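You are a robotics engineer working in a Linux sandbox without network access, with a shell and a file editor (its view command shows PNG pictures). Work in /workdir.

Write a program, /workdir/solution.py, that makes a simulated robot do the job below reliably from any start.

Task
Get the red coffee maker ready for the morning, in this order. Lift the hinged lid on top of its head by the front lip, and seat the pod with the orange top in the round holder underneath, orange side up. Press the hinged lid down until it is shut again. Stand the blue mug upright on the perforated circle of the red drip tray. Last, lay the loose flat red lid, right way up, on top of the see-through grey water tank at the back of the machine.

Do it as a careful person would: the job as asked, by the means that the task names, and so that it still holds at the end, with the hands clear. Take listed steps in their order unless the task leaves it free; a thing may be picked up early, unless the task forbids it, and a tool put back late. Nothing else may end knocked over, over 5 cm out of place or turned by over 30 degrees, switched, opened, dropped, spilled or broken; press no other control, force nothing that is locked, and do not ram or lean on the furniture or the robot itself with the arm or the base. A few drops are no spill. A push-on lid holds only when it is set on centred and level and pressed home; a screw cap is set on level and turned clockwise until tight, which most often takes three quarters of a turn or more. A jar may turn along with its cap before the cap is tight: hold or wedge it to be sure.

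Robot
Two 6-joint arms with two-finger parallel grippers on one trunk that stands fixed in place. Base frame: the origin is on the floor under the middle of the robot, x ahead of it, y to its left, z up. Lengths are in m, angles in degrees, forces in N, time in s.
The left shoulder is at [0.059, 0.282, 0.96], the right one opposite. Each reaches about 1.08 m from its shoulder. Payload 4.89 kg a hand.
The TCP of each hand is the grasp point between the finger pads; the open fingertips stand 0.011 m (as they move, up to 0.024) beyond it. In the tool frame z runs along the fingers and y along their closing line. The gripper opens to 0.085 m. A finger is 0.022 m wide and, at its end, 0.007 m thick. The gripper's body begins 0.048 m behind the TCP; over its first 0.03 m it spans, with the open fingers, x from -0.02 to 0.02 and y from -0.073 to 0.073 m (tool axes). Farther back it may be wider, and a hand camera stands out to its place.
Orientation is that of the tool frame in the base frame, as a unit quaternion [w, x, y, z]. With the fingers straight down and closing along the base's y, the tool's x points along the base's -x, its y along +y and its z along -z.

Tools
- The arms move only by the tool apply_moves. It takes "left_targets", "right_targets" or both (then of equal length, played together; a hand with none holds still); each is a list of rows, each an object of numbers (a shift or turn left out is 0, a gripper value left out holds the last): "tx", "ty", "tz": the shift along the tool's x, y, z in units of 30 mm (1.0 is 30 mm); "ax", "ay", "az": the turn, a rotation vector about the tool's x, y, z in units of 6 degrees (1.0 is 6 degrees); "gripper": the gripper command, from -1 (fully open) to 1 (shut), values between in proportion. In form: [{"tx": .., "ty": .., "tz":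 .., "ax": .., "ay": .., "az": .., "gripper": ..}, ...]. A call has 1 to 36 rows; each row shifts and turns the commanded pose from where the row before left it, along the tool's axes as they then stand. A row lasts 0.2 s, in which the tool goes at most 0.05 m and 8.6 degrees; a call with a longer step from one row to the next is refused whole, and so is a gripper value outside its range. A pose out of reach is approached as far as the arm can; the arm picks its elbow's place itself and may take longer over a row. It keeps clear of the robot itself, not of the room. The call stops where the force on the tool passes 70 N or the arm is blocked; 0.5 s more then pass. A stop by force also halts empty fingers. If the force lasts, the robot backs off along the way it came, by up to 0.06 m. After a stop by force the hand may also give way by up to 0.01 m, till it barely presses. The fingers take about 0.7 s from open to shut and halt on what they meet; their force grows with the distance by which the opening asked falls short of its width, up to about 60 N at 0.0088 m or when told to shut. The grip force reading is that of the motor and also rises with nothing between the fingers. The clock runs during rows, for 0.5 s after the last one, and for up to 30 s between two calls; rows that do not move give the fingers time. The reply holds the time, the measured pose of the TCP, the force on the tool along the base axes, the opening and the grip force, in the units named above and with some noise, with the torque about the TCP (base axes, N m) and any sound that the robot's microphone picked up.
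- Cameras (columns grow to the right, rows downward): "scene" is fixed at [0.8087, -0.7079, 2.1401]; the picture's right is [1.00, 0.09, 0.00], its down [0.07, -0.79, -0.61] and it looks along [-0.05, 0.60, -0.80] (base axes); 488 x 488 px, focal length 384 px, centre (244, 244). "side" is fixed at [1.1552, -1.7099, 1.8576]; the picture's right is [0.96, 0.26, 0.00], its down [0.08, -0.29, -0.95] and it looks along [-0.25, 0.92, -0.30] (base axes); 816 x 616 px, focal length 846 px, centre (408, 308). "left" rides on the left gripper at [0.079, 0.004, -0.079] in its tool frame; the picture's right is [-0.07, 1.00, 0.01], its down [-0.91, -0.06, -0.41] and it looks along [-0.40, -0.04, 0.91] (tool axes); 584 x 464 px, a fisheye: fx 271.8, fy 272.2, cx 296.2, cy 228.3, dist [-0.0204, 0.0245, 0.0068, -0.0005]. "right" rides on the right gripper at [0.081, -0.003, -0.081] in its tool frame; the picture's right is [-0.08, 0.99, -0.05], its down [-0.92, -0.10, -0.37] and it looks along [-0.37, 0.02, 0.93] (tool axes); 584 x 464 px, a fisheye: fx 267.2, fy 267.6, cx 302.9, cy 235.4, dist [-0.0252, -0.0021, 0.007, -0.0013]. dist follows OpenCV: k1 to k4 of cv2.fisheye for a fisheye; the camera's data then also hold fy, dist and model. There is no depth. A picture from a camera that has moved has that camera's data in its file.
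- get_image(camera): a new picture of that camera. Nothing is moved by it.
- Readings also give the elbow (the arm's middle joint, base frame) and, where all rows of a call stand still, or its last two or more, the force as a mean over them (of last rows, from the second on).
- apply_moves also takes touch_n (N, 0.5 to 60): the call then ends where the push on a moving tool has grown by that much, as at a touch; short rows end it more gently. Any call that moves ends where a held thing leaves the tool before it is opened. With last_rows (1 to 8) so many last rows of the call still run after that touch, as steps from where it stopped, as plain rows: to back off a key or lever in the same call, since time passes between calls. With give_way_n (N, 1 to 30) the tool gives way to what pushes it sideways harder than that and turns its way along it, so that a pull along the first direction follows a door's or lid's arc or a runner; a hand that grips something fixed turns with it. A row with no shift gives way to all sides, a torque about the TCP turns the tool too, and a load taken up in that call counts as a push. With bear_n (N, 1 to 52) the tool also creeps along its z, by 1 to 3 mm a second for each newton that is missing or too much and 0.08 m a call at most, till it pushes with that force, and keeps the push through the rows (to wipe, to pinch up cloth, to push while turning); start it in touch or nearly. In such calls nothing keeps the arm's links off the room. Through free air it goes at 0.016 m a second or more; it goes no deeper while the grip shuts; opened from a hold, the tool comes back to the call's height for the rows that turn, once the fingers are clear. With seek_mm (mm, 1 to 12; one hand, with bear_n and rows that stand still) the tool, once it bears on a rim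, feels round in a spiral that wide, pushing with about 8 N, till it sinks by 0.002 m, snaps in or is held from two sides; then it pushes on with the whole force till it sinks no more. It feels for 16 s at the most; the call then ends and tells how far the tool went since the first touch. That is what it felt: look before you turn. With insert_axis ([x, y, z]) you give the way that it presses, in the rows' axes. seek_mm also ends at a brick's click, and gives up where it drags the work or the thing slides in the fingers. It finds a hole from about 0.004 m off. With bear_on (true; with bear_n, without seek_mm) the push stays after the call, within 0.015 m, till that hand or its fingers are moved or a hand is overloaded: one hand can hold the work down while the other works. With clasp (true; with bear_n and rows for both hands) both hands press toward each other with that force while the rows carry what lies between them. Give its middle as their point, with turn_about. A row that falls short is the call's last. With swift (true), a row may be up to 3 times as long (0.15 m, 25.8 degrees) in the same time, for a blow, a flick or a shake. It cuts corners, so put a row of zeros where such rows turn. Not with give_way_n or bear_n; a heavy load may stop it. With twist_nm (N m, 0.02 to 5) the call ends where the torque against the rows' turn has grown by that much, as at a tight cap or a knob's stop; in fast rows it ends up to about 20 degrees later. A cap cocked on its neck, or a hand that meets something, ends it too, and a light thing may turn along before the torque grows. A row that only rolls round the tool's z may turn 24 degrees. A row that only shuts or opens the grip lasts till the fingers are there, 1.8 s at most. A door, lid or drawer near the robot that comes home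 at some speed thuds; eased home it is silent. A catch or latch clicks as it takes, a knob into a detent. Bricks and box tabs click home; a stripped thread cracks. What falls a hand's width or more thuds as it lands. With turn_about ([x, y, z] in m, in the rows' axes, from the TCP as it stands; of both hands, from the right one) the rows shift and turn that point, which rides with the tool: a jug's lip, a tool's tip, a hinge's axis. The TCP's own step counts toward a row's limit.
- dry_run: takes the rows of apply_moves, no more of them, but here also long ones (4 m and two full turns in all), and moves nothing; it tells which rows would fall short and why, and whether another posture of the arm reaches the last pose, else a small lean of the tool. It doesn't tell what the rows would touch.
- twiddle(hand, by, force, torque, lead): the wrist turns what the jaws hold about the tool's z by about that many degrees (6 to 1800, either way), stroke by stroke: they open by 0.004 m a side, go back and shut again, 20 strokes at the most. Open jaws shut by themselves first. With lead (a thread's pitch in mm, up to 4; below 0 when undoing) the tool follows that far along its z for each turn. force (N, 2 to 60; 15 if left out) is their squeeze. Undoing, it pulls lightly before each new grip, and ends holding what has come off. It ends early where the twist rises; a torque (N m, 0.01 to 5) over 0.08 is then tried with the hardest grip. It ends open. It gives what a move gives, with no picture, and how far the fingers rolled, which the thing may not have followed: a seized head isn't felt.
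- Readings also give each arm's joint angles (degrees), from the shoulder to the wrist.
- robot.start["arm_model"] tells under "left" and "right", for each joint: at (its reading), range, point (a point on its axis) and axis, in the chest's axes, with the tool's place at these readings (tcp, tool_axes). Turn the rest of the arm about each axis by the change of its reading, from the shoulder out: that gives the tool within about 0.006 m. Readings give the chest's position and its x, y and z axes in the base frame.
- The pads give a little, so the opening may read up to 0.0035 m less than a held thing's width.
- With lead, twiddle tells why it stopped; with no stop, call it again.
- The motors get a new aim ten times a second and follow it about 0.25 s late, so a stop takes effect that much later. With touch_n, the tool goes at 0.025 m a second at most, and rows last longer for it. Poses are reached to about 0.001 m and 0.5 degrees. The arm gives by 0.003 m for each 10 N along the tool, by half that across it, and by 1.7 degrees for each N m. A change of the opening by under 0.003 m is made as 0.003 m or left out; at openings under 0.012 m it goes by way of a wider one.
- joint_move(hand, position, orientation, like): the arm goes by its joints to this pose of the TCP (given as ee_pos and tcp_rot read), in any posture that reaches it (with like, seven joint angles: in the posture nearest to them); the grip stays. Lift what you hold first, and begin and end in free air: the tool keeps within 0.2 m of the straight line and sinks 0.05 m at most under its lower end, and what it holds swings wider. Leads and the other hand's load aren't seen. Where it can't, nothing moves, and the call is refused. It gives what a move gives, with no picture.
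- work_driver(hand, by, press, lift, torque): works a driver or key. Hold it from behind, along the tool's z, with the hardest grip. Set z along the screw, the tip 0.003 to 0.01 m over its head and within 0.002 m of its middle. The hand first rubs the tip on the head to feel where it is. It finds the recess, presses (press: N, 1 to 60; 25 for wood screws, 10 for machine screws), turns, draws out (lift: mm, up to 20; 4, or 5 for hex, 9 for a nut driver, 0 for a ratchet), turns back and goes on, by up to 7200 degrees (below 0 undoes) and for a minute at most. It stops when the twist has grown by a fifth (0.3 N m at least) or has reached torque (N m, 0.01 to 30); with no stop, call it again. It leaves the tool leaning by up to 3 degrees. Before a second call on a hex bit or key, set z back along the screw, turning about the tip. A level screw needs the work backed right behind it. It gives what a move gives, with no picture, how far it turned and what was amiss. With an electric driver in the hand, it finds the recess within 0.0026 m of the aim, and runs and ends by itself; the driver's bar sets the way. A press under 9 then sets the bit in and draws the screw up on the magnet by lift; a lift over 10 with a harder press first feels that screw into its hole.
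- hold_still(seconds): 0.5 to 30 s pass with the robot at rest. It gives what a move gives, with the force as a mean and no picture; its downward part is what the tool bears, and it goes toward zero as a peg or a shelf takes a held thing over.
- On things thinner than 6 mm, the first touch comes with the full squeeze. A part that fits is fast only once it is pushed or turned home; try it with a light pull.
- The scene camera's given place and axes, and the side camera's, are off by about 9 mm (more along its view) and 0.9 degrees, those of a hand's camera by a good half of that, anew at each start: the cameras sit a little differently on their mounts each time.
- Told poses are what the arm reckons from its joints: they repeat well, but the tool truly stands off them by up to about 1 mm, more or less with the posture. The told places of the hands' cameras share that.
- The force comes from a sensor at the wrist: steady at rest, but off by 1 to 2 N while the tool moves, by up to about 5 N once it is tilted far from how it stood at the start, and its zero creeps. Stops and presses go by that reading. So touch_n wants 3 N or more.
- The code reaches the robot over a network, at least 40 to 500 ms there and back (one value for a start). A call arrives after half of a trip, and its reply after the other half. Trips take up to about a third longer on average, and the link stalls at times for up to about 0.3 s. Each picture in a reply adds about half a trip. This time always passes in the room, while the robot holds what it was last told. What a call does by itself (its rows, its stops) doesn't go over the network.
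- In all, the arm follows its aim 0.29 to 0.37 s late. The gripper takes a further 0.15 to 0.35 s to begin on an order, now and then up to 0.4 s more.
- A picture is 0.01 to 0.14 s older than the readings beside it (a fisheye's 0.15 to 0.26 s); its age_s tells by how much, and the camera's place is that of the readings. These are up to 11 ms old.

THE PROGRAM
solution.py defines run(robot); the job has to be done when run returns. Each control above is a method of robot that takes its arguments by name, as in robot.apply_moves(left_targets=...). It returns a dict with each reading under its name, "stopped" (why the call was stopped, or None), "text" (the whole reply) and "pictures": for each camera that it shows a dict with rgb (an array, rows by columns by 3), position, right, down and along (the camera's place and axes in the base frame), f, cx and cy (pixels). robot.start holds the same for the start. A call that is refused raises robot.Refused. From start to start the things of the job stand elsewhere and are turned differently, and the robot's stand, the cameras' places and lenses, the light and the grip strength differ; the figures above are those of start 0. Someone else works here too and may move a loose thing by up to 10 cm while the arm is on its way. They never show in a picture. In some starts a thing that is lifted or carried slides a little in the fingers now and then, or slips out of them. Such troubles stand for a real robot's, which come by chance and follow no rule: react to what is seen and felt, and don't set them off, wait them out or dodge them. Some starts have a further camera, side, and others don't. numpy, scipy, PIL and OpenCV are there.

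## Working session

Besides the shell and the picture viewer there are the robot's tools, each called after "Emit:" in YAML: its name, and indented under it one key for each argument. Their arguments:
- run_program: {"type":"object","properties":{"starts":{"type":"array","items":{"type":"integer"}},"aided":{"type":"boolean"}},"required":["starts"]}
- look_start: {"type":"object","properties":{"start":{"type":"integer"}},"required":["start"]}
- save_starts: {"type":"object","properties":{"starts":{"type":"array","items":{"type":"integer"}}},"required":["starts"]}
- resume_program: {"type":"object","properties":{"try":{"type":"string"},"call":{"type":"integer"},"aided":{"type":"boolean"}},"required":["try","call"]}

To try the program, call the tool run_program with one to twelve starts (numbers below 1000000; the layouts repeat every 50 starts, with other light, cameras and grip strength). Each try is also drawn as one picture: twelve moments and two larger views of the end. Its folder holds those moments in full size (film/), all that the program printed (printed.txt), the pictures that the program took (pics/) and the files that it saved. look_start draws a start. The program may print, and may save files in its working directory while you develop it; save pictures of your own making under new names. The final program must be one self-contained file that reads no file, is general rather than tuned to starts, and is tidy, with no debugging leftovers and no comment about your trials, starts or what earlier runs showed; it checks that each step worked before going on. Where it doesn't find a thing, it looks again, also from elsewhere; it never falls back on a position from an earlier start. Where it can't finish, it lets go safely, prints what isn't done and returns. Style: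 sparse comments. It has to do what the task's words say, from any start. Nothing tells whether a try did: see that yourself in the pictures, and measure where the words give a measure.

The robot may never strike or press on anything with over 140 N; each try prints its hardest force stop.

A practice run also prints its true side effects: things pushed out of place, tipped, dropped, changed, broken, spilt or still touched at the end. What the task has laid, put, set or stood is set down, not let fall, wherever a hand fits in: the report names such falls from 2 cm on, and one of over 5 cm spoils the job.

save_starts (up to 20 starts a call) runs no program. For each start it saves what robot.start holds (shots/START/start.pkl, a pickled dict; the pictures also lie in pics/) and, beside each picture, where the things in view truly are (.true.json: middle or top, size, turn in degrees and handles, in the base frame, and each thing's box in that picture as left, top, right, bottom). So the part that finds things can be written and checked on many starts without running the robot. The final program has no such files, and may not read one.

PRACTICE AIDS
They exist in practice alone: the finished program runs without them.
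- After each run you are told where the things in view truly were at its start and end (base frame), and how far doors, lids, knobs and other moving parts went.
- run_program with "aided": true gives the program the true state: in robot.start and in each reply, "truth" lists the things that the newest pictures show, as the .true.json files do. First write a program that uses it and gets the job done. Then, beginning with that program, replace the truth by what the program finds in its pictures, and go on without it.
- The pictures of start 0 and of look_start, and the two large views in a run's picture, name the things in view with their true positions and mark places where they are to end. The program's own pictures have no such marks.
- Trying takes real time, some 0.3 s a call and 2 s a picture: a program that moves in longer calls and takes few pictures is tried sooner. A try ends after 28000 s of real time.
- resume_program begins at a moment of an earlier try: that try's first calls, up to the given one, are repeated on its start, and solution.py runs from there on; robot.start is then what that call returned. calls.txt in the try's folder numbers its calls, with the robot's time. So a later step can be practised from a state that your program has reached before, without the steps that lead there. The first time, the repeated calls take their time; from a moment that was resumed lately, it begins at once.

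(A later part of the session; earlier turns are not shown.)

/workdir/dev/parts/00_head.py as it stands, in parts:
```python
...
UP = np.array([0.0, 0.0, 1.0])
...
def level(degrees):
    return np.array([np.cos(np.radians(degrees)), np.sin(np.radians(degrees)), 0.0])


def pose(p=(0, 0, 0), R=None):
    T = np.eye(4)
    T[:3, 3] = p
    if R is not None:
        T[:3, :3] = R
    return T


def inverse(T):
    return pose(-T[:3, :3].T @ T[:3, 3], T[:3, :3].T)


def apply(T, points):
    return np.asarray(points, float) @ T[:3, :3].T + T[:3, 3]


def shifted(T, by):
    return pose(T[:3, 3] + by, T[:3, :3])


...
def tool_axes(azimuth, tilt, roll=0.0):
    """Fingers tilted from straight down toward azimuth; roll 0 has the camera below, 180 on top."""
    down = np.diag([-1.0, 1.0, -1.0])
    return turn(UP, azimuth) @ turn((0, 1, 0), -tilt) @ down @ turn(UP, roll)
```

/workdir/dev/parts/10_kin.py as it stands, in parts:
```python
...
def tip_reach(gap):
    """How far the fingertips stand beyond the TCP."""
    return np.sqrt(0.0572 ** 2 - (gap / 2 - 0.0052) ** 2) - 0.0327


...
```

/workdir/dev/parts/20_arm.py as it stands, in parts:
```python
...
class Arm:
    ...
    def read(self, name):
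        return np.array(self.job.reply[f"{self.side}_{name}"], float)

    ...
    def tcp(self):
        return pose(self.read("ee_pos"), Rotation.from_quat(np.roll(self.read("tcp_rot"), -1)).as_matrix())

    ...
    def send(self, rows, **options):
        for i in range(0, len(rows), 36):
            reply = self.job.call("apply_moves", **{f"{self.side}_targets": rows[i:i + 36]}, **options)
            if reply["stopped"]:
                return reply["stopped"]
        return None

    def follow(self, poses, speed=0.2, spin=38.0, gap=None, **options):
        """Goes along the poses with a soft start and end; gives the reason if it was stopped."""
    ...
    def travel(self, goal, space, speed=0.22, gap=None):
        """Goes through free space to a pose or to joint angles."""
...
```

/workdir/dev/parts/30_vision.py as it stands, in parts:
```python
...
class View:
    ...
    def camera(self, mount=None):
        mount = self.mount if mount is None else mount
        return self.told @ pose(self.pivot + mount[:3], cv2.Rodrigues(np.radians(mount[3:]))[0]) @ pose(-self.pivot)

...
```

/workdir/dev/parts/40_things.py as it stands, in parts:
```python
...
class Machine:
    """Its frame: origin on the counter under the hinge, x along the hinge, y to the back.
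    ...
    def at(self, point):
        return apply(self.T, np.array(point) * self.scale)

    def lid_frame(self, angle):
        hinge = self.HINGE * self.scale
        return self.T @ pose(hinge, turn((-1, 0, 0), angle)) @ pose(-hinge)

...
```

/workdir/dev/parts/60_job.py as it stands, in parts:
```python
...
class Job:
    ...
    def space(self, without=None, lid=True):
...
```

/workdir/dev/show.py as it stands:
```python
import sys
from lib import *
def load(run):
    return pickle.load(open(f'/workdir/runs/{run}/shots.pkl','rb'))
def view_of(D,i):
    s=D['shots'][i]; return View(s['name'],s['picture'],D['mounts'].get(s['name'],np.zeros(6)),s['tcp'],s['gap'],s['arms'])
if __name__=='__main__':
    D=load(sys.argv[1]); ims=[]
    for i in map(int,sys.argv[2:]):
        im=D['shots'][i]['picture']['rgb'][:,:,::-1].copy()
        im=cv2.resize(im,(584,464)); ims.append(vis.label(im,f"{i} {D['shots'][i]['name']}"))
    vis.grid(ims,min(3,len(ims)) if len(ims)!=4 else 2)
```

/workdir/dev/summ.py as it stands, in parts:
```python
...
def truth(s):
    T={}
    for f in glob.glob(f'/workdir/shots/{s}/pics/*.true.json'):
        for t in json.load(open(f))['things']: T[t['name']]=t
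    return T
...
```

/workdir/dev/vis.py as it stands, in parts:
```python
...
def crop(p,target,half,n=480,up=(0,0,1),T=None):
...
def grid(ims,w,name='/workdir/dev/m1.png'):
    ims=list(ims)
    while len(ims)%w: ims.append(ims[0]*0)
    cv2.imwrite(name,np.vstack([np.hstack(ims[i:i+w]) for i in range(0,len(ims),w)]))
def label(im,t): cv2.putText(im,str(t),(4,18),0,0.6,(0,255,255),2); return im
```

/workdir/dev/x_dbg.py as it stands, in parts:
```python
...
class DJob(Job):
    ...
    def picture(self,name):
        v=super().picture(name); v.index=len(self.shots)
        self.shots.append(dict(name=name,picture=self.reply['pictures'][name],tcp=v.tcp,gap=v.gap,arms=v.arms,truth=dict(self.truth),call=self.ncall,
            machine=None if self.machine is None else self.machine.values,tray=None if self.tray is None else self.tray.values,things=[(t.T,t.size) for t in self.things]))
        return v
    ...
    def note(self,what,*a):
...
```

```bash
cd /workdir; ls runs; for s in 21 3; do echo == $s; cut -c1-200 runs/010_start$s/log.txt | head -60; done; cat dev/lib.py dev/vis.py dev/summ.py
```

```text
004_start13
005_start12
005_start2
006_start13
007_start13
008_start0
008_start1
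008_start12
008_start2
008_start21
008_start3
008_start4
008_start5
009_start1
010_start1
010_start12
010_start21
010_start3
== 21
[14 p7 30s] survey fit 0.57/786 angle 0.1 /-0.0 err [-0.7  0.3  0.9] yaw 0.2 z0 1.5 circle [ 0.1  1.  -0.1]
[14 p7 30s] sweep [ 40. -90. 36. 80. 0.0515 0.0465]
[16 p7 40s] in [ 0.8 0.2 -1. ] [0.0005 0.2585]
[17 p7 42s] pinched 0.0131 [-0.8 -0.6 -0.8]
[18 p7 44s] pulled 0.0131 [ 0.5 1.6 -14.7] [0.0001 0.002 0.0025]
[20 p7 48s] swept TOUCH [ 1.5 -2.4 -4. ]
[24 p9 54s] recheck fit 0.66/217 angle 0.2 /-0.0 err [ 0.2 -0.7  0.9] yaw -0.7
[24 p9 54s] sweep [ 40. -90. 36. 80. 0.0515 0.0465]
[26 p9 60s] in [ 0.9 -0.4 -1. ] [0.0003 0.0348]
[27 p9 62s] pinched 0.0131 [ 0. -0.3 -0.9]
[28 p9 65s] pulled 0.0131 [ -0.3 -1.7 -11.7] [0.0009 0.0014 0.0021]
[30 p9 69s] swept TOUCH [-0.7 -1.9 -9.3]
[34 p11 74s] recheck fit 0.66/221 angle 2.6 /2.5 err [1.7 0.6 0.9] yaw -0.0
[34 p11 74s] sweep [ 40. -90. 36. 80. 0.0515 0.0465]
[36 p11 80s] in [2.9 1.1 0.4] [0.0217 0.226 ]
[40 p13 85s] recheck fit 0.63/223 angle 2.4 /2.4 err [0.6 0.4 0.9] yaw -0.4
[40 p13 85s] sweep [ 40. -90. 36. 80. 0.0515 0.0465]
[42 p13 91s] in [ 1.2 -0.3 -0.7] [0.0254 0.2232]
[46 p15 96s] recheck fit 0.60/217 angle 2.3 /2.4 err [0.4 0.2 0.9] yaw -0.6
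[46 p15 96s] sweep [ 40. -90. 36. 80. 0.0515 0.0465]
[48 p15 102s] in [ 2.8 -0.1 1.7] [0.0221 0.1397]
[52 p17 107s] recheck fit 0.60/222 angle 2.4 /2.4 err [ 0.5 -0.1  0.9] yaw -0.7
Traceback (most recent call last):
  File "solution.py", line 1668, in run
    job.work()
    ~~~~~~~~^^
  File "solution.py", line 1604, in work
    self.open_lid()
    ~~~~~~~~~~~~~^^
  File "solution.py", line 1372, in open_lid
    raise Trouble("the hinged lid does not open")
<run_path>.Trouble: the hinged lid does not open

== 3
[14 p7 35s] survey fit 0.59/685 angle 0.2 /-0.0 err [-0.7 -0.2 -0.5] yaw 0.2 z0 0.2 circle [-0.4  0.4 -0.3]
[14 p7 35s] sweep [ 50. -90. 36. 80. 0.0573 0.0471]
[16 p7 45s] in [-0.1 -1.2 3.2] [0.0009 0.232 ]
[17 p7 47s] pinched 0.0121 [ 1.7 -0.3 5.1]
[18 p7 50s] pulled 0.0121 [ 1.2 -4.3 -5.9] [0.0008 0.0006 0.0023]
[20 p7 54s] swept TOUCH [-0.7 -2.8 0.4]
[24 p9 61s] recheck fit 0.58/190 angle 0.2 /-0.0 err [-0.5 -0.3 -0.5] yaw -0.3
[24 p9 61s] sweep [ 50. -90. 36. 80. 0.0573 0.0471]
[26 p9 69s] in [ 0.6 -1. 3. ] [0.0004 0.1261]
[27 p9 71s] pinched 0.0121 [-0.1 -0.9 3.1]
[28 p9 74s] pulled 0.0121 [ 1.7 -4.2 -6. ] [0.0014 0.0019 0.002 ]
[30 p9 79s] swept TOUCH [-0.9 -1.4 1.3]
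[34 p11 85s] recheck fit 0.55/181 angle 0.1 /-0.0 err [-0.3 -0.2 -0.5] yaw -0.3
[34 p11 85s] sweep [ 50. -90. 36. 80. 0.0573 0.0471]
[36 p11 94s] in [ 0.4 -0.9 3.2] [0.0011 0.194 ]
[37 p11 96s] pinched 0.0121 [ 1.3 -1.5 3.5]
[38 p11 99s] pulled 0.0121 [-3.5 -1.1 -8.5] [0.0013 0.0016 0.001 ]
[40 p11 103s] swept TOUCH [-1.8 -2.3 0.9]
[44 p13 109s] recheck fit 0.57/186 angle 0.2 /-0.0 err [-0.   0.1 -0.5] yaw -0.2
[44 p13 109s] sweep [ 50. -90. 36. 80. 0.0573 0.0471]
[46 p13 118s] in [ 0.2 -1.3 3.3] [0.0008 0.4553]
[47 p13 120s] pinched 0.0121 [-0.3 -0.4 2.9]
[48 p13 123s] pulled 0.0121 [ 0.6 -4.9 -6.6] [0.0022 0.0015 0.0012]
[50 p13 127s] swept TOUCH [-1.8 -2. 1. ]
[54 p15 133s] recheck fit 0.57/185 angle 0.2 /-0.0 err [ 0.4  0.1 -0.5] yaw -0.6
[54 p15 133s] sweep [ 50. -90. 36. 80. 0.0573 0.0471]
[56 p15 142s] in [ 0. -1.3 3.3] [0.0003 0.4944]
[57 p15 144s] pinched 0.0121 [-0.6 -0.9 3.2]
[58 p15 147s] pulled 0.0121 [ 1.6 -3. -7.5] [0.0021 0.0017 0.0022]
[60 p15 151s] swept TOUCH [-2.5 -2.6 0. ]
[64 p17 158s] recheck fit 0.58/192 angle 0.2 /-0.0 err [-0.   0.2 -0.5] yaw -0.7
Traceback (most recent call last):
  File "solution.py", line 1668, in run
    job.work()
    ~~~~~~~~^^
  File "solution.py", line 1604, in work
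    self.open_lid()
    ~~~~~~~~~~~~~^^
  File "solution.py", line 1372, in open_lid
    raise Trouble("the hinged lid does not open")
<run_path>.Trouble: the hinged lid does not open

import sys,glob,pickle; sys.path.insert(0,'/workdir/dev')
import vis
from summ import truth,frame
exec(compile(''.join(open(f).read() for f in sorted(glob.glob('/workdir/dev/parts/*.py'))),'ALL','exec'))
import pickle,cv2,numpy as np,sys,glob
np.set_printoptions(precision=4,suppress=True,linewidth=200)
def camT(p):
    T=np.eye(4); T[:3,:3]=np.array([p['right'],p['down'],p['along']]).T; T[:3,3]=p['position']; return T
def proj(p,P,T=None):
    T=camT(p) if T is None else T
    c=(P-T[:3,3])@T[:3,:3]
    if 'dist' in p:
        r=np.hypot(c[...,0],c[...,1])+1e-12; th=np.arctan2(r,c[...,2]); d=p['dist']; t2=th*th
        s=th*(1+t2*(d[0]+t2*(d[1]+t2*(d[2]+t2*d[3]))))/r
    else: s=1/c[...,2]
    return np.stack([c[...,0]*s*p['f']+p['cx'],c[...,1]*s*p.get('fy',p['f'])+p['cy']],-1)
def crop(p,target,half,n=480,up=(0,0,1),T=None):
    T=camT(p) if T is None else T
    z=target-T[:3,3]; D=np.linalg.norm(z); z=z/D; x=np.cross(z,up); x/=np.linalg.norm(x); y=np.cross(z,x)
    g=np.linspace(-half,half,n); P=target+g[None,:,None]*x+g[:,None,None]*y
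    uv=proj(p,P,T).astype('f4')-0.5
    im=cv2.remap(p['rgb'],uv[...,0],uv[...,1],cv2.INTER_CUBIC)[:,:,::-1].copy()
    def to(Q):
        c=np.asarray(Q)-T[:3,3]; return (np.stack([c@x,c@y],-1)/(c@z)[...,None]*D+half)/(2*half)*(n-1)
    return im,to
def grid(ims,w,name='/workdir/dev/m1.png'):
    ims=list(ims)
    while len(ims)%w: ims.append(ims[0]*0)
    cv2.imwrite(name,np.vstack([np.hstack(ims[i:i+w]) for i in range(0,len(ims),w)]))
def label(im,t): cv2.putText(im,str(t),(4,18),0,0.6,(0,255,255),2); return im
import pickle,json,glob,numpy as np,os
def truth(s):
    T={}
    for f in glob.glob(f'/workdir/shots/{s}/pics/*.true.json'):
        for t in json.load(open(f))['things']: T[t['name']]=t
    return T
if __name__=='__main__':
  for s in range(50):
    if not os.path.exists(f'shots/{s}'): continue
    T=truth(s); st=pickle.load(open(f'shots/{s}/start.pkl','rb'))
    print('==',s,list(st['pictures']),st['left_ee_pos'],st['pictures']['scene']['position'],st['pictures']['scene']['f'],st['pictures']['scene']['rgb'].shape,st['pictures']['left']['rgb'].shape,st['pictures']['left']['f'])
    for k,t in T.items():
        print('   ',k,{a:b for a,b in t.items() if a not in('name','box','tilt','moves')}, t.get('tilt') or '')
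def frame(T):
    L=T['coffee maker lid']; z0=T['mug']['foot_top_z'][0] if 'mug' in T else None
    piv=np.array(L['pivot']); k=(piv[2]-z0)/0.298
    ax=np.array(L['axis']); X=-ax/np.linalg.norm(ax); Y=np.cross([0,0,1],X)
    return np.array([X,Y,[0,0,1]]).T, np.array([piv[0],piv[1],z0]), k
```

View /workdir/start0/pics/000_side.png

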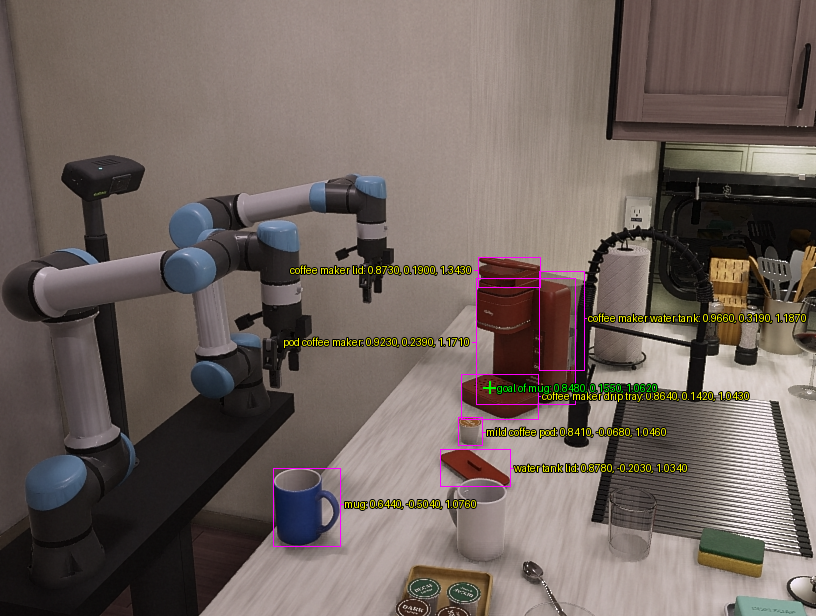

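```bash
cd /workdir/dev; python3 show.py 010_start21 4 6 9 11; cat ../runs/010_start21/calls.txt | head -30 | cut -c1-220; cat ../runs/009_start1/log.txt | cut -c1-200
```

```text
1 0.1 s get_image
2 0.3 s get_image
3 1.9 s get_image
4 5.5 s apply_moves
5 8.2 s apply_moves
6 8.3 s get_image
7 14.0 s apply_moves
8 14.1 s get_image
9 19.1 s apply_moves
10 19.3 s get_image
11 25.3 s apply_moves
12 25.4 s get_image
13 29.5 s apply_moves
14 29.6 s get_image
15 36.0 s apply_moves
16 39.6 s apply_moves
17 41.6 s apply_moves
18 44.3 s apply_moves
19 47.0 s apply_moves
20 48.3 s apply_moves
21 50.7 s apply_moves
22 53.6 s apply_moves
23 53.7 s get_image
24 53.9 s get_image
25 56.7 s apply_moves
26 60.1 s apply_moves
27 62.0 s apply_moves
28 64.8 s apply_moves
29 67.5 s apply_moves
30 69.0 s apply_moves
[3 p-1 58s] in TOUCH [-0.2 0.3 -1.1]
[5 p0 60s] up 1.0 [ 1.3685 -7.3551 1.8 ] 1.9481
[6 p0 62s] up 2.0 [ -0.2282 -12.2408 2.6 ] 2.6481
[7 p0 63s] up 3.0 [ -1.2854 -14.0854 5.2 ] 4.0481
[8 p0 65s] up 4.0 [ -3.5934 -14.1396 5.9 ] 4.9481
[9 p0 66s] up 5.0 [ -2.9284 -14.2279 6.1 ] 5.2481
[10 p0 68s] up 6.0 [ -3.1888 -13.4715 4.8 ] 4.9481
[11 p0 70s] up 7.0 [ -2.6726 -11.2844 2.3 ] 5.7481
[12 p0 71s] up 8.0 [-1.589 -8.902 -0.1 ] 6.1481
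[13 p0 73s] up 9.0 [ 0.7595 -0.0558 -11.6 ] 6.2481
[14 p0 75s] up 10.0 [ 0.1147 1.2028 -2.2 ] 12.9481
[15 p0 77s] up 11.0 [-0.0713 0.8215 -0.8 ] 11.6481
[16 p0 78s] up 12.0 [ 0.1209 0.5704 -0.8 ] 11.4481
[17 p0 80s] up 13.0 [ 1.3656 -0.5875 -2.8 ] 11.9481
[18 p0 82s] up 14.0 [ 1.3439 1.626 -2.9 ] 14.6481
[19 p0 83s] up 15.0 [-0.2046 1.516 -2.2 ] 15.3481
[20 p0 84s] up 16.0 [ 1.6663 0.9966 -2.9 ] 15.5481
[21 p1 84s] {'name': 'coffee maker lid', 'centre': [0.801, 0.363, 1.227], 'handles': [[0.781, 0.304, 1.261]], 'moves': 'turns', 'axis': [-0.94, 0.33, 0.0], 'pivot': [0.82, 0.417, 1.2], 'now': 3.9, 'sh
```

View /workdir/dev/m1.png

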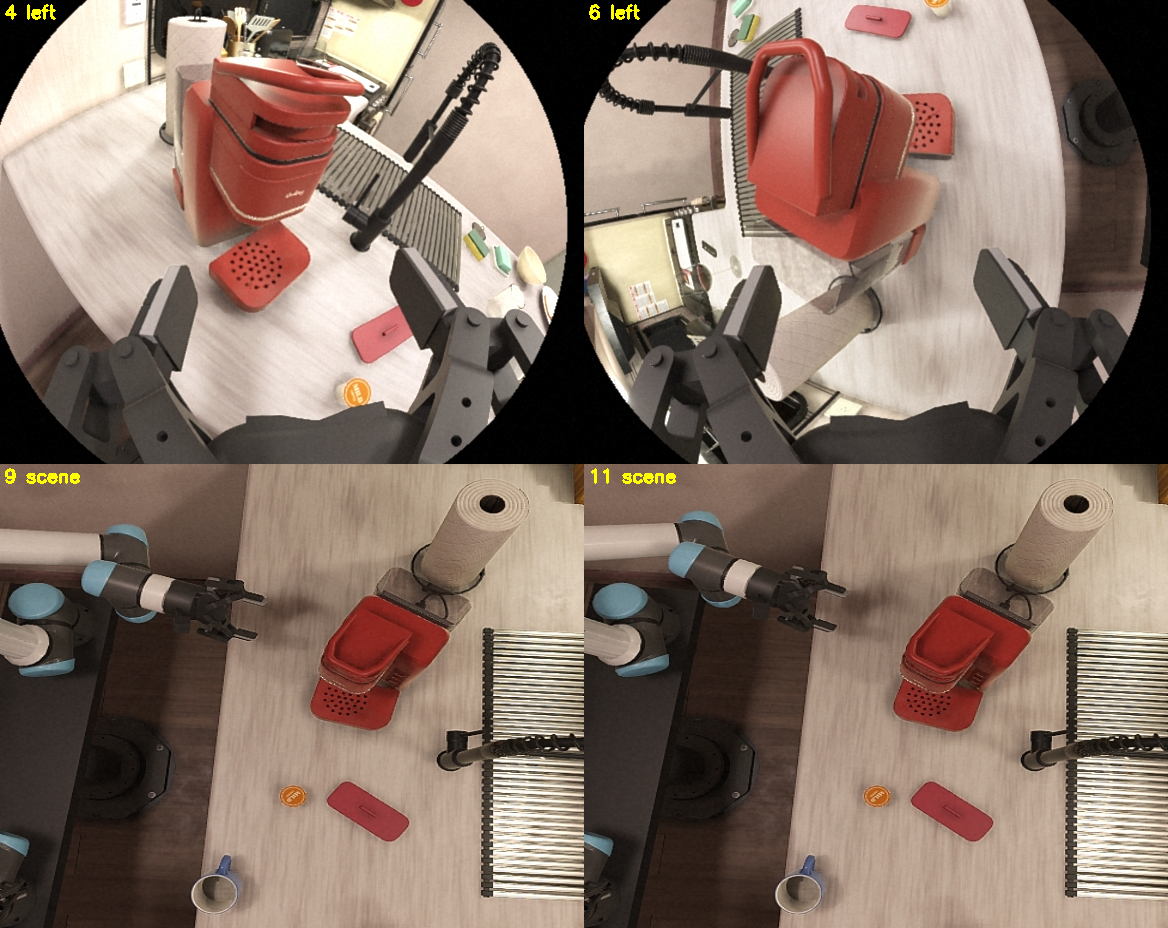

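```bash
cd /workdir/dev; cat > b2.py <<'E'
def body(job):
    arm,m=job.main,job.machine
    P=arm.tcp; f0=arm.force
    for i in range(1,15):
        arm.follow([shifted(P,UP*0.001*i)],0.01)
        job.note('up',i,m.T[:3,:3].T@(arm.force-f0),m.T[:3,:3].T@(arm.tcp[:3,3]-P[:3,3])*1000,arm.gap,arm.read('moment'))
        if i in (4,7,10,14):
            job.picture('scene'); L=job.truth['coffee maker lid']; job.note(str((L['now'],L['pivot'],job.truth['pod coffee maker']['tilt'])))
E
python3 mkexp.py 010_start21 8 b2.py
```

```text
(no output)
```

Emit:
resume_program:
  try: "010_start21"
  call: 17
  aided: true

```text
start 21: the program crashed; ended at 43 s after 1 calls; force stops 0; side effects: brewer lid is still touched; picture: runs/011_start21/film.png
truly, at the start (base frame, m): coffee maker lid middle [0.795, 0.251, 1.361], turned to -0.0 degrees (shut 0.0, open 80.0); mild coffee pod middle [0.694, -0.062, 1.054], turned -128.0 degrees; mug middle [0.578, -0.273, 1.085], turned 83.0 degrees; drip tray top [0.776, 0.197, 1.07], turned -8.0 degrees; water tank lid middle [0.849, -0.085, 1.042], turned -32.0 degrees; coffee maker water tank middle [0.88, 0.395, 1.2], turned 157.0 degrees; pod coffee maker middle [0.842, 0.306, 1.183], turned -23.0 degrees; coffee maker drip tray middle [0.797, 0.191, 1.05], turned -8.0 degrees; eight ounce brew button middle [0.878, 0.244, 1.198], slid to -0.0 (shut 0.0, open 0.002); six ounce brew button middle [0.878, 0.244, 1.164], slid to -0.0 (shut 0.0, open 0.002); coffee maker power button middle [0.878, 0.244, 1.125], slid to -0.0 (shut 0.0, open 0.002); mug middle [0.901, -0.404, 1.083], turned 152.0 degrees
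truly, at the end (base frame, m): coffee maker lid middle [0.795, 0.251, 1.361], turned to 0.0 degrees (shut 0.0, open 80.0); mild coffee pod middle [0.694, -0.062, 1.054], turned -128.0 degrees; pod holder top [0.788, 0.235, 1.295], turned -23.0 degrees; mug middle [0.578, -0.273, 1.085], turned 83.0 degrees; drip tray top [0.776, 0.197, 1.07], turned -8.0 degrees; water tank lid middle [0.849, -0.085, 1.042], turned -32.0 degrees; coffee maker water tank middle [0.88, 0.395, 1.2], turned 157.0 degrees; eight ounce brew button middle [0.878, 0.244, 1.198], slid to -0.0 (shut 0.0, open 0.002); pod coffee maker middle [0.842, 0.306, 1.183], turned -23.0 degrees; six ounce brew button middle [0.878, 0.244, 1.164], slid to -0.0 (shut 0.0, open 0.002); coffee maker power button middle [0.878, 0.244, 1.125], slid to -0.0 (shut 0.0, open 0.002); coffee maker drip tray middle [0.797, 0.191, 1.05], turned -8.0 degrees; tap spout middle [1.115, 0.065, 1.38], turned to 0.0 degrees (shut 0.0, open -60.0); tap lever middle [1.008, 0.118, 1.092], turned to 0.0 degrees (shut 0.0, open 55.0)
truly, parts that move: coffee maker lid turns from 0 (shut) to 80 (open) degrees: -0 at the start, -0 to -0 on the way, 0 at the end; eight ounce brew button slides from 0 (shut) to 2 (open) mm: -0 at the start, -0 to -0 on the way, -0 at the end; six ounce brew button slides from 0 (shut) to 2 (open) mm: -0 at the start, -0 to -0 on the way, -0 at the end; coffee maker power button slides from 0 (shut) to 2 (open) mm: -0 at the start, -0 to -0 on the way, -0 at the end; tap lever turns from 0 (shut) to 55 (open) degrees: 0 at the start, 0 to 0 on the way, 0 at the end; tap spout turns from 0 (shut) to -60 (open) degrees: 0 at the start, 0 to 0 on the way, 0 at the end
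Traceback (most recent call last):
  File "solution.py", line 1680, in run
    for n,v in {'scene': [-0.0010577099500667774, -0.0022475871660022403, 0.008220207320805036, 0.38349326188622285, -0.3352590349935135, -0.46729933696917675], 'right': [-0.0005362130502194801, 0.0007202638233676142, 0.00575286206535776, 0.3987429473324606, -0.1730873537574948, -0.2254414335117096], 'left': [0.0010646699219684088, 0.003599123544273677, 0.010086091245650821, -0.13896901087099298, 0.362766906821479, 0.4553549222683908], 'side': [0.0, 0.0, 0.0, 0.0, 0.0, 0.0]}.items(): job.mounts[n][:]=v
                                                                                                                                                                                                                                                                                                                                                                                                                                                                                                         ~~~~~~~~~~^^^
KeyError: 'side'
```

```bash
cd /workdir; cat $(ls -d runs/* | tail -1)/log.txt | cut -c1-200; cd dev; python3 mkexp.py 010_start3 8 b2.py
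```

```text
(no output)
```

Emit:
resume_program:
  try: "010_start3"
  call: 17
  aided: true

```text
start 3: the program crashed; ended at 48 s after 1 calls; force stops 0; side effects: brewer lid is still touched; picture: runs/012_start3/film.png
truly, at the start (base frame, m): coffee maker lid middle [0.865, 0.152, 1.221], turned to -0.0 degrees (shut 0.0, open 80.0); mild coffee pod middle [0.772, -0.064, 0.944], turned -103.0 degrees; pod holder top [0.857, 0.138, 1.162], turned -31.0 degrees; mug middle [0.606, -0.477, 0.97], turned 37.0 degrees; drip tray top [0.843, 0.116, 0.957], turned -28.0 degrees; water tank lid middle [0.864, -0.128, 0.933], turned 71.0 degrees; coffee maker water tank middle [0.96, 0.27, 1.075], turned 149.0 degrees
truly, at the end (base frame, m): coffee maker lid middle [0.865, 0.152, 1.221], turned to -0.0 degrees (shut 0.0, open 80.0); mild coffee pod middle [0.772, -0.064, 0.944], turned -103.0 degrees; pod holder top [0.857, 0.138, 1.162], turned -31.0 degrees; mug middle [0.606, -0.477, 0.97], turned 37.0 degrees; drip tray top [0.843, 0.116, 0.957], turned -28.0 degrees; water tank lid middle [0.864, -0.128, 0.933], turned 71.0 degrees; coffee maker water tank middle [0.96, 0.27, 1.075], turned 149.0 degrees; eight ounce brew button middle [0.939, 0.135, 1.074], slid to -0.0 (shut 0.0, open 0.002); pod coffee maker middle [0.915, 0.195, 1.06], turned -31.0 degrees; six ounce brew button middle [0.939, 0.135, 1.043], slid to -0.0 (shut 0.0, open 0.002); coffee maker power button middle [0.939, 0.135, 1.008], slid to -0.0 (shut 0.0, open 0.002); coffee maker drip tray middle [0.859, 0.105, 0.94], turned -28.0 degrees; tap spout middle [1.128, -0.056, 1.239], turned to 0.0 degrees (shut 0.0, open -60.0); tap lever middle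 [1.039, 0.005, 0.979], turned to 0.0 degrees (shut 0.0, open 55.0)
truly, parts that move: coffee maker lid turns from 0 (shut) to 80 (open) degrees: -0 at the start, -0 to -0 on the way, -0 at the end; eight ounce brew button slides from 0 (shut) to 2 (open) mm: -0 at the start, -0 to -0 on the way, -0 at the end; six ounce brew button slides from 0 (shut) to 2 (open) mm: -0 at the start, -0 to -0 on the way, -0 at the end; coffee maker power button slides from 0 (shut) to 2 (open) mm: -0 at the start, -0 to -0 on the way, -0 at the end; tap lever turns from 0 (shut) to 55 (open) degrees: 0 at the start, 0 to 0 on the way, 0 at the end; tap spout turns from 0 (shut) to -60 (open) degrees: 0 at the start, 0 to 0 on the way, 0 at the end
Traceback (most recent call last):
  File "solution.py", line 1680, in run
    for n,v in {'scene': [-0.00029698329864128565, 0.006214849438700303, 0.0060139288287129975, -1.3466960250515247, 0.031214305240729913, -0.26555636172398167], 'right': [0.0022176410435812686, 0.0052408941099977655, 0.0036523788594131613, -0.02523392825066694, 0.11684574539264736, 0.04343370109067665], 'left': [-0.001328701128561703, -0.0006604897063416863, -3.0355670567558366e-05, 0.36258968615376286, 0.10683697103110124, 0.08371140035100272], 'side': [0.0, 0.0, 0.0, 0.0, 0.0, 0.0]}.items(): job.mounts[n][:]=v
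                                                                                                                                                                                                                                                                                                                                                                                                                                                                                                                    ~~~~~~~~~~^^^
KeyError: 'side'
```

```bash
cd /workdir; cat $(ls -d runs/* | tail -1)/log.txt | cut -c1-200
```

```text
(no output)
```

```bash
cd /workdir/dev; sed -i 's/job.mounts\[n\]\[:\]=v/job.mounts[n]=np.array(v)/' mkexp.py; sed -i "s/job.truth\['pod coffee maker'\]\['tilt'\]/job.truth.get('pod coffee maker',{}).get('tilt')/" b2.py; python3 mkexp.py 010_start21 8 b2.py
```

```text
(no output)
```

Emit:
resume_program:
  try: "010_start21"
  call: 17
  aided: true

```text
start 21: the program ran to its end; ended at 66 s after 19 calls; force stops 0; side effects: brewer lid is still touched; picture: runs/013_start21/film.png
truly, at the start (base frame, m): coffee maker lid middle [0.795, 0.251, 1.361], turned to -0.0 degrees (shut 0.0, open 80.0); mild coffee pod middle [0.694, -0.062, 1.054], turned -128.0 degrees; mug middle [0.578, -0.273, 1.085], turned 83.0 degrees; drip tray top [0.776, 0.197, 1.07], turned -8.0 degrees; water tank lid middle [0.849, -0.085, 1.042], turned -32.0 degrees; coffee maker water tank middle [0.88, 0.395, 1.2], turned 157.0 degrees; pod coffee maker middle [0.842, 0.306, 1.183], turned -23.0 degrees; coffee maker drip tray middle [0.797, 0.191, 1.05], turned -8.0 degrees; eight ounce brew button middle [0.878, 0.244, 1.198], slid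 to -0.0 (shut 0.0, open 0.002); six ounce brew button middle [0.878, 0.244, 1.164], slid to -0.0 (shut 0.0, open 0.002); coffee maker power button middle [0.878, 0.244, 1.125], slid to -0.0 (shut 0.0, open 0.002); mug middle [0.901, -0.404, 1.083], turned 152.0 degrees
truly, at the end (base frame, m): coffee maker lid middle [0.794, 0.246, 1.368], turned to 6.8 degrees (shut 0.0, open 80.0); mild coffee pod middle [0.694, -0.062, 1.054], turned -128.0 degrees; pod holder top [0.786, 0.226, 1.295], turned -24.0 degrees; mug middle [0.578, -0.273, 1.085], turned 83.0 degrees; drip tray top [0.774, 0.195, 1.07], turned -10.0 degrees; water tank lid middle [0.849, -0.085, 1.042], turned -32.0 degrees; coffee maker water tank middle [0.88, 0.387, 1.2], turned 157.0 degrees; eight ounce brew button middle [0.876, 0.234, 1.198], slid to -0.0 (shut 0.0, open 0.002); pod coffee maker middle [0.84, 0.297, 1.183], turned -24.0 degrees; six ounce brew button middle [0.876, 0.234, 1.164], slid to -0.0 (shut 0.0, open 0.002); coffee maker power button middle [0.876, 0.234, 1.125], slid to -0.0 (shut 0.0, open 0.002); coffee maker drip tray middle [0.795, 0.188, 1.051], turned -10.0 degrees; tap spout middle [1.115, 0.065, 1.38], turned to 0.0 degrees (shut 0.0, open -60.0); tap lever middle [1.008, 0.118, 1.092], turned to 0.0 degrees (shut 0.0, open 55.0)
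truly, parts that move: coffee maker lid turns from 0 (shut) to 80 (open) degrees: -0 at the start, -0 to 7.5 on the way, 6.8 at the end; eight ounce brew button slides from 0 (shut) to 2 (open) mm: -0 at the start, -0 to -0 on the way, -0 at the end; six ounce brew button slides from 0 (shut) to 2 (open) mm: -0 at the start, -0 to -0 on the way, -0 at the end; coffee maker power button slides from 0 (shut) to 2 (open) mm: -0 at the start, -0 to -0 on the way, -0 at the end; tap spout turns from 0 (shut) to -60 (open) degrees: 0 at the start, 0 to 0 on the way, 0 at the end; tap lever turns from 0 (shut) to 55 (open) degrees: 0 at the start, 0 to 0 on the way, 0 at the end
```

```bash
cd /workdir; cat $(ls -d runs/* | tail -1)/log.txt | cut -c1-200; cd dev; python3 mkexp.py 010_start3 8 b2.py
```

```text
[1 p-1 44s] up 1.0 [-0.7044 -1.1636 -0.3 ] [ 0.354 -0.0682 0.2 ] 0.0131 [-0.07 -0.57 0.01]
[2 p-1 45s] up 2.0 [-1.3552 -2.1962 -5.3 ] [0.0147 0.2231 0.4 ] 0.0131 [-0.04 -0.24 0.38]
[3 p-1 47s] up 3.0 [ -0.0757 2.2459 -12.2 ] [1.0879 1.5416 1.9 ] 0.0131 [-0.13 0.01 0.57]
[4 p-1 49s] up 4.0 [ 1.6446 5.8971 -19.9 ] [1.3497 1.4347 2. ] 0.0131 [-0.45 -0.24 0.55]
[5 p0 49s] (0.2, [0.82, 0.307, 1.338], 0)
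[6 p0 51s] up 5.0 [ 1.6206 6.2124 -21.3 ] [0.1457 0.1697 3. ] 0.0131 [-0.8 -0.05 0.43]
[7 p0 53s] up 6.0 [ 2.266 6.4835 -21.8 ] [-0.4075 -0.0627 5.7 ] 0.0131 [-0.84 0.12 0.39]
[8 p0 54s] up 7.0 [ 1.4639 4.5196 -19.6 ] [-0.6416 -1.5711 8.8 ] 0.0131 [-0.82 0.27 0.44]
[9 p1 54s] (0.1, [0.817, 0.304, 1.342], 2)
[10 p1 56s] up 8.0 [ 0.9292 3.2104 -17.8 ] [-0.8003 0.0977 10. ] 0.0131 [-0.76 0.44 0.56]
[11 p1 58s] up 9.0 [ 0.0165 2.2847 -15.4 ] [-0.9072 -0.1641 9.8 ] 0.0131 [-0.5 0.38 0.63]
[12 p1 59s] up 10.0 [ -0.4242 3.0757 -16. ] [ 0.2231 -0.0147 10.2 ] 0.0131 [-0.25 0.15 0.65]
[13 p2 59s] (0.1, [0.818, 0.305, 1.343], 2)
[14 p2 60s] up 11.0 [ -0.3265 3.876 -15.8 ] [ 0.1217 0.485 10.6 ] 0.0131 [0. 0.24 0.83]
[15 p2 62s] up 12.0 [ 1.5176 -0.7726 -3.8 ] [-0.9864 -2.0413 16.7 ] 0.0131 [-0.29 0.47 0.69]
[16 p2 64s] up 13.0 [ 0.3727 -6.5682 1.9 ] [-0.968 -3.1182 14.7 ] 0.0131 [-0.19 0.17 -0.1 ]
[17 p2 66s] up 14.0 [ 2.2776 -8.2627 3.7 ] [ 0.5809 -1.383 15.2 ] 0.0131 [-0.15 -0.15 -0.42]
[18 p3 66s] (6.8, [0.817, 0.298, 1.337], 0)
```

Emit:
resume_program:
  try: "010_start3"
  call: 17
  aided: true

```text
start 3: the program ran to its end; ended at 77 s after 19 calls; force stops 0; side effects: brewer lid is still touched; picture: runs/014_start3/film.png
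truly, at the start (base frame, m): coffee maker lid middle [0.865, 0.152, 1.221], turned to -0.0 degrees (shut 0.0, open 80.0); mild coffee pod middle [0.772, -0.064, 0.944], turned -103.0 degrees; pod holder top [0.857, 0.138, 1.162], turned -31.0 degrees; mug middle [0.606, -0.477, 0.97], turned 37.0 degrees; drip tray top [0.843, 0.116, 0.957], turned -28.0 degrees; water tank lid middle [0.864, -0.128, 0.933], turned 71.0 degrees; coffee maker water tank middle [0.96, 0.27, 1.075], turned 149.0 degrees
truly, at the end (base frame, m): coffee maker lid middle [0.865, 0.151, 1.23], turned to 0.1 degrees (shut 0.0, open 80.0); mild coffee pod middle [0.772, -0.064, 0.944], turned -103.0 degrees; pod holder top [0.855, 0.134, 1.173], turned -31.0 degrees; mug middle [0.606, -0.477, 0.97], turned 37.0 degrees; drip tray top [0.842, 0.115, 0.957], turned -29.0 degrees; water tank lid middle [0.864, -0.128, 0.933], turned 71.0 degrees; coffee maker water tank middle [0.955, 0.263, 1.077], turned 149.0 degrees; eight ounce brew button middle [0.934, 0.127, 1.083], slid to -0.0 (shut 0.0, open 0.002); pod coffee maker middle [0.909, 0.186, 1.067], turned -31.0 degrees; six ounce brew button middle [0.933, 0.125, 1.052], slid to -0.0 (shut 0.0, open 0.002); coffee maker power button middle [0.932, 0.124, 1.017], slid to -0.0 (shut 0.0, open 0.002); coffee maker drip tray middle [0.858, 0.103, 0.94], turned -29.0 degrees; tap spout middle [1.128, -0.056, 1.239], turned to 0.0 degrees (shut 0.0, open -60.0); tap lever middle [1.039, 0.005, 0.979], turned to 0.0 degrees (shut 0.0, open 55.0)
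truly, parts that move: coffee maker lid turns from 0 (shut) to 80 (open) degrees: -0 at the start, -0 to 0.1 on the way, 0.1 at the end; eight ounce brew button slides from 0 (shut) to 2 (open) mm: -0 at the start, -0 to -0 on the way, -0 at the end; six ounce brew button slides from 0 (shut) to 2 (open) mm: -0 at the start, -0 to -0 on the way, -0 at the end; coffee maker power button slides from 0 (shut) to 2 (open) mm: -0 at the start, -0 to -0 on the way, -0 at the end; tap spout turns from 0 (shut) to -60 (open) degrees: 0 at the start, 0 to 0 on the way, 0 at the end; tap lever turns from 0 (shut) to 55 (open) degrees: 0 at the start, 0 to 0 on the way, 0 at the end
```

```bash
cd /workdir; cat $(ls -d runs/* | tail -1)/log.txt | cut -c1-200
```

```text
[1 p-1 50s] up 1.0 [-0.086 -0.6345 -1.3 ] [0.0858 0.0514 0. ] 0.0121 [-0.05 0.53 0.29]
[2 p-1 52s] up 2.0 [ -2.3331 -1.7483 -10.4 ] [0.0858 0.0514 0.1 ] 0.0121 [-0.06 0.35 0.24]
[3 p-1 54s] up 3.0 [ 0.5492 1.0288 -17.7 ] [0.961 1.5088 1.6 ] 0.0121 [-0.15 0.43 0.44]
[4 p-1 56s] up 4.0 [ -0.0497 4.1674 -22.3 ] [0.8068 1.7661 1.9 ] 0.0121 [-0.22 0.43 0.4 ]
[5 p0 56s] (0.1, [0.895, 0.199, 1.2], 0)
[6 p0 59s] up 5.0 [ 0.4651 5.059 -24. ] [0.326 0.4286 4.5 ] 0.0121 [-0.37 0.68 0.4 ]
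[7 p0 61s] up 6.0 [ 0.1048 4.4932 -23.9 ] [-0.9091 -0.4284 5.7 ] 0.0121 [-0.19 0.86 0.41]
[8 p0 62s] up 7.0 [ -0.5122 5.5225 -24.7 ] [0.4803 0.1713 7.1 ] 0.0121 [-0.12 0.83 0.47]
[9 p1 62s] (0.1, [0.893, 0.198, 1.203], 2)
[10 p1 65s] up 8.0 [ -0.2035 5.5909 -24.8 ] [0.4632 0.3943 7.3 ] 0.0121 [-0.16 0.83 0.44]
[11 p1 67s] up 9.0 [ 0.6537 4.9389 -24.1 ] [-0.8404 -0.154 9.6 ] 0.0121 [-0.23 0.85 0.3 ]
[12 p1 68s] up 10.0 [ -0.0665 4.9735 -24.7 ] [ 0.6002 -0.2232 10. ] 0.0121 [-0.21 0.8 0.45]
[13 p2 68s] (0.1, [0.893, 0.197, 1.205], 2)
[14 p2 71s] up 11.0 [ 0.5336 4.7503 -24.6 ] [-0.0855 0.5317 10.5 ] 0.0121 [-0.19 0.76 0.38]
[15 p2 73s] up 12.0 [ 0.5168 5.5563 -25.4 ] [ 0.0858 0.0514 12.7 ] 0.0121 [-0.25 0.76 0.37]
[16 p2 75s] up 13.0 [ 0.7566 4.7673 -24.3 ] [ 0.48 -0.4118 13.3 ] 0.0121 [-0.26 0.79 0.25]
[17 p2 76s] up 14.0 [ 1.1854 5.0244 -25. ] [ 0.2744 -0.0687 13.6 ] 0.0121 [-0.27 0.74 0.21]
[18 p3 76s] (0.1, [0.892, 0.197, 1.207], 3)
```

```bash
cd /workdir/dev; cut -c1-170 ../runs/010_start12/log.txt | head -24; cat > v1.py <<'E'
from show import *
ims=[]
for run,ids in (('010_start12',(3,4,5,7,8,10)),):
    D=load(run); m=Machine(D['shots'][9]['machine'])
    for i in ids:
        v=view_of(D,i); s=D['shots'][i]
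        a=s['truth']['coffee maker lid']['now']
        tgt=apply(m.lid_frame(a),np.array([0,-0.1,0.315])*m.scale)
        im,to=vis.crop(s['picture'],tgt,0.06,T=v.camera()); ims.append(vis.label(im,f'{i} {a}'))
vis.grid(ims,3)
E
python3 v1.py
```

```text
[15 p7 38s] survey fit 0.75/801 angle 0.0 /-0.0 err [-0.4 -0.5  0.4] yaw 0.6 z0 1.0 circle [0.7 0.4 0.3]
[15 p7 38s] sweep [ 70. -90. 36. 62. 0.0633 0.0563]
[18 p7 54s] in [-2.2 2.6 1.3] [0.0004 0.2897]
[19 p7 56s] pinched 0.0129 [-2.5 2.6 1.3]
[20 p7 59s] pulled 0.0129 [ 1.7 2.2 -2.8] [0.0002 0.0026 0.0068]
[22 p7 66s] swept None [-1.8 0.9 0.7]
[26 p9 73s] recheck fit 0.54/240 angle 41.1 /40.9 err [-0.6 -0.9  0.4] yaw 0.5
[26 p9 73s] sweep [ 70. -90. 10. 10. 0.0572 0.0619]
[28 p9 82s] in [-2.8 3.4 2.6] [0.0007 0.304 ]
[33 p11 93s] recheck fit 0.65/306 angle 76.4 /75.8 err [-0.2 -0.8  0.4] yaw 0.4
[36 p13 97s] located fit 0.95/36 pod err [-1.  -0.8  1.7] yaw 0.0 lean 0.0/0
[36 p13 97s] plan pod 2.4039 right False 25.0 0.0482
[38 p14 100s] hover fit 1.00/62 [0.0011 0.2921]
[38 p14 100s] pick pod err [-0.3 -1.7  1.7] yaw 0.0 lean 0.0/0
[39 p14 104s] down None [-0.7 0.7 0.5] [0.0006 0.3041]
[40 p14 106s] gripped 0.0479 17.8 [-0.7 0.6 0.8]
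[42 p15 108s] hold fit 0.66/39 [ 0.0001 0.0001 0.0002 0.0349 -0.5046 -0.3463] 0.0479 17.6 [-0.4 0.7 -0.3] pod err [-0.5 -1.5  0.9] yaw 0.0 lean 0.5/0
[43 p15 114s] carried None
[44 p16 114s] hold fit 0.95/56 [ 0.0011 0.0001 -0. -0.3329 0.2921 -0.123 ] 0.0479 17.2 [-1.1 0.9 0.3] pod err [-1.8 -1.8  0.7] yaw 0.0 lean 0.2/0
[44 p16 114s] recheck fit 0.49/104 angle 74.4 /75.8 err [-0.5 -1.3  0.4] yaw 0.8
[47 p16 122s] lowered None [-0.5 1.1 1.4] [ 0.0006 -0.0003 0.007 ] pod err [-2.2 -2.2  0.9] yaw 0.0 lean 0.3/0
[52 p18 128s] inspect fit 0.74/76 [-1.9499 -0.5724 0.1255] pod err [-2.1 -1.8  1. ] yaw 0.0 lean 2.0/0
[52 p18 128s] sweep [70. 0. 39.4077 5. 0.0403 0.0628]
[54 p18 134s] in [-2.1 2.2 1.6] [0.0014 0.3939]
```

View /workdir/dev/m1.png

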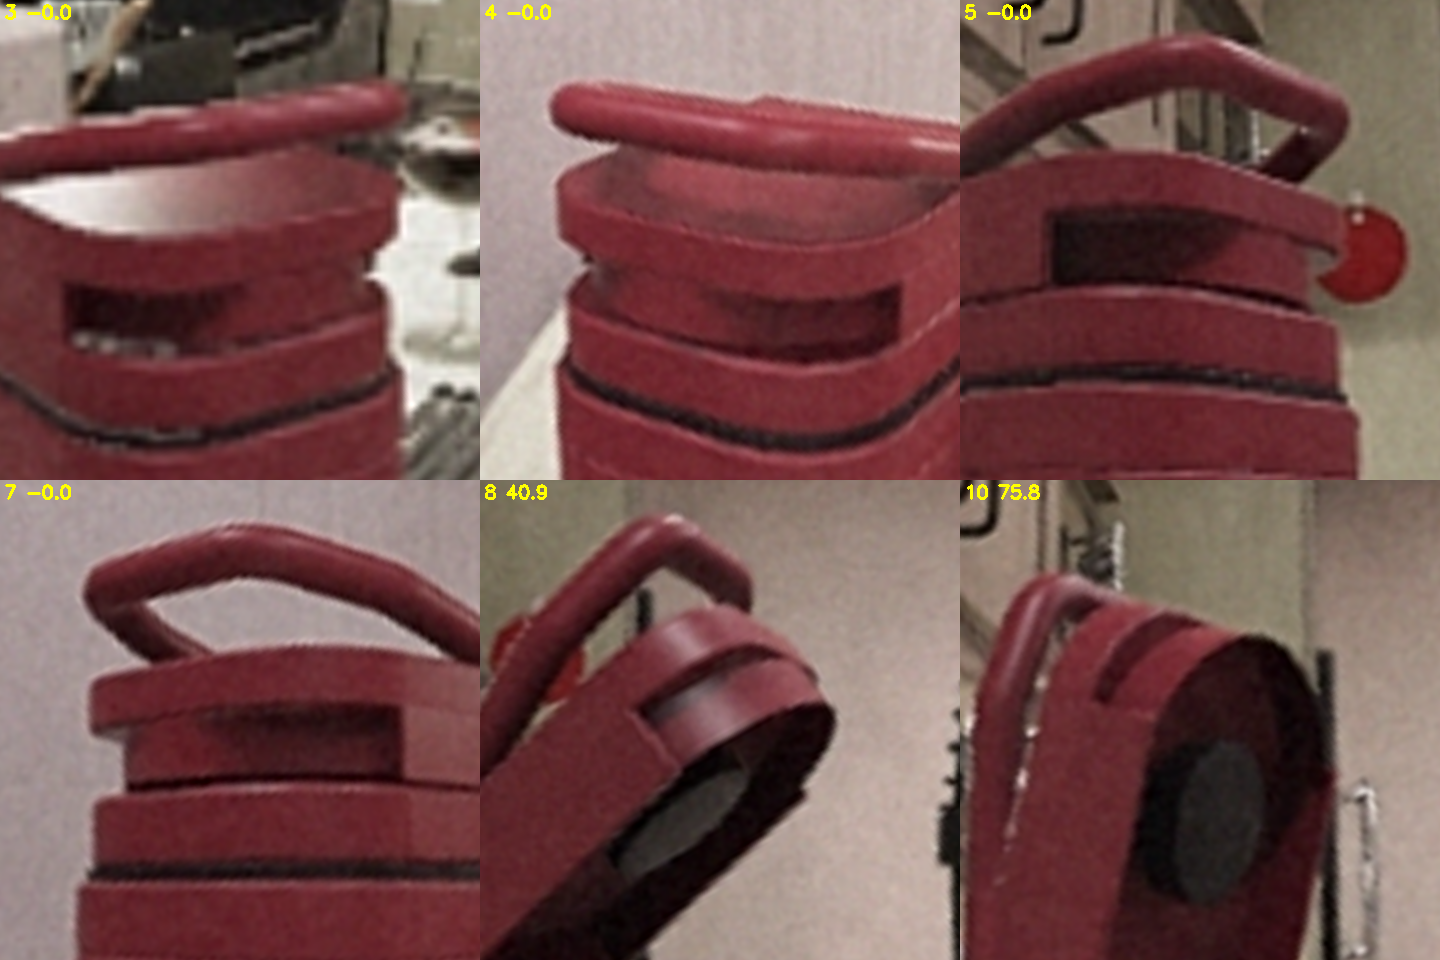

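```bash
cd /workdir/dev; cat > b3.py <<'E'
def body(job):
    arm,m=job.main,job.machine; k=m.scale; fork=0.023
    Mi=inverse(m.T)
    def state(w,*a):
        s=np.sign(arm.tcp[2,1]); g=arm.gap
        lo=apply(Mi@arm.tcp,(0,-s*(g/2+0.007),tip_reach(g)))/k; hi=apply(Mi@arm.tcp,(0,s*(g/2+0.007),tip_reach(g)))/k
        job.note(w,*a,'lo',lo,'hi',hi,'F',np.round(m.T[:3,:3].T@(arm.force-f0),1),g,arm.read('gripper_force'))
    for az,edge in ((90,(0,-0.124)),(50,(-0.0383,-0.117))):
        R=m.T[:3,:3]@tool_axes(az,90-6,-90); s=np.sign(R[2,1])
        P=pose(m.at((*edge,0.3048)),R)@pose(-np.array([0,-s*(fork/2+0.0035),tip_reach(fork)]))
        inw=m.T[:3,:3]@level(az)
        arm.travel(shifted(P,-0.03*inw),job.space(),gap=fork); arm.follow([shifted(P,-0.004*inw)],0.03); f0=arm.force
        state('before')
        state('in',arm.follow([shifted(P,0.022*inw)],0.004,touch_n=3)); job.picture(arm.side)
        Q=shifted(arm.tcp,-0.002*inw); arm.follow([Q],0.01); state('back')
        state('down',arm.follow([shifted(Q,-0.008*UP)],0.003,touch_n=3)); arm.follow([Q],0.01)
        state('up',arm.follow([shifted(Q,0.008*UP)],0.003,touch_n=3)); arm.follow([Q],0.01)
        if az==90: arm.follow([shifted(P,-0.03*inw)],0.03)
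    for g in (0.028,0.032,0.036,0.04,0.044,0.048):
        arm.follow([shifted(Q,UP*max(g-0.032,0)/2)@pose((0,0,tip_reach(fork)-tip_reach(g)))],0.01,gap=g); arm.send([{},{}])
        job.picture('scene'); L=job.truth['coffee maker lid']
        state('spread',g,str((L['now'],L['pivot'])))
    job.picture(arm.side)
E
python3 mkexp.py 010_start3 8 b3.py
```

```text
(no output)
```

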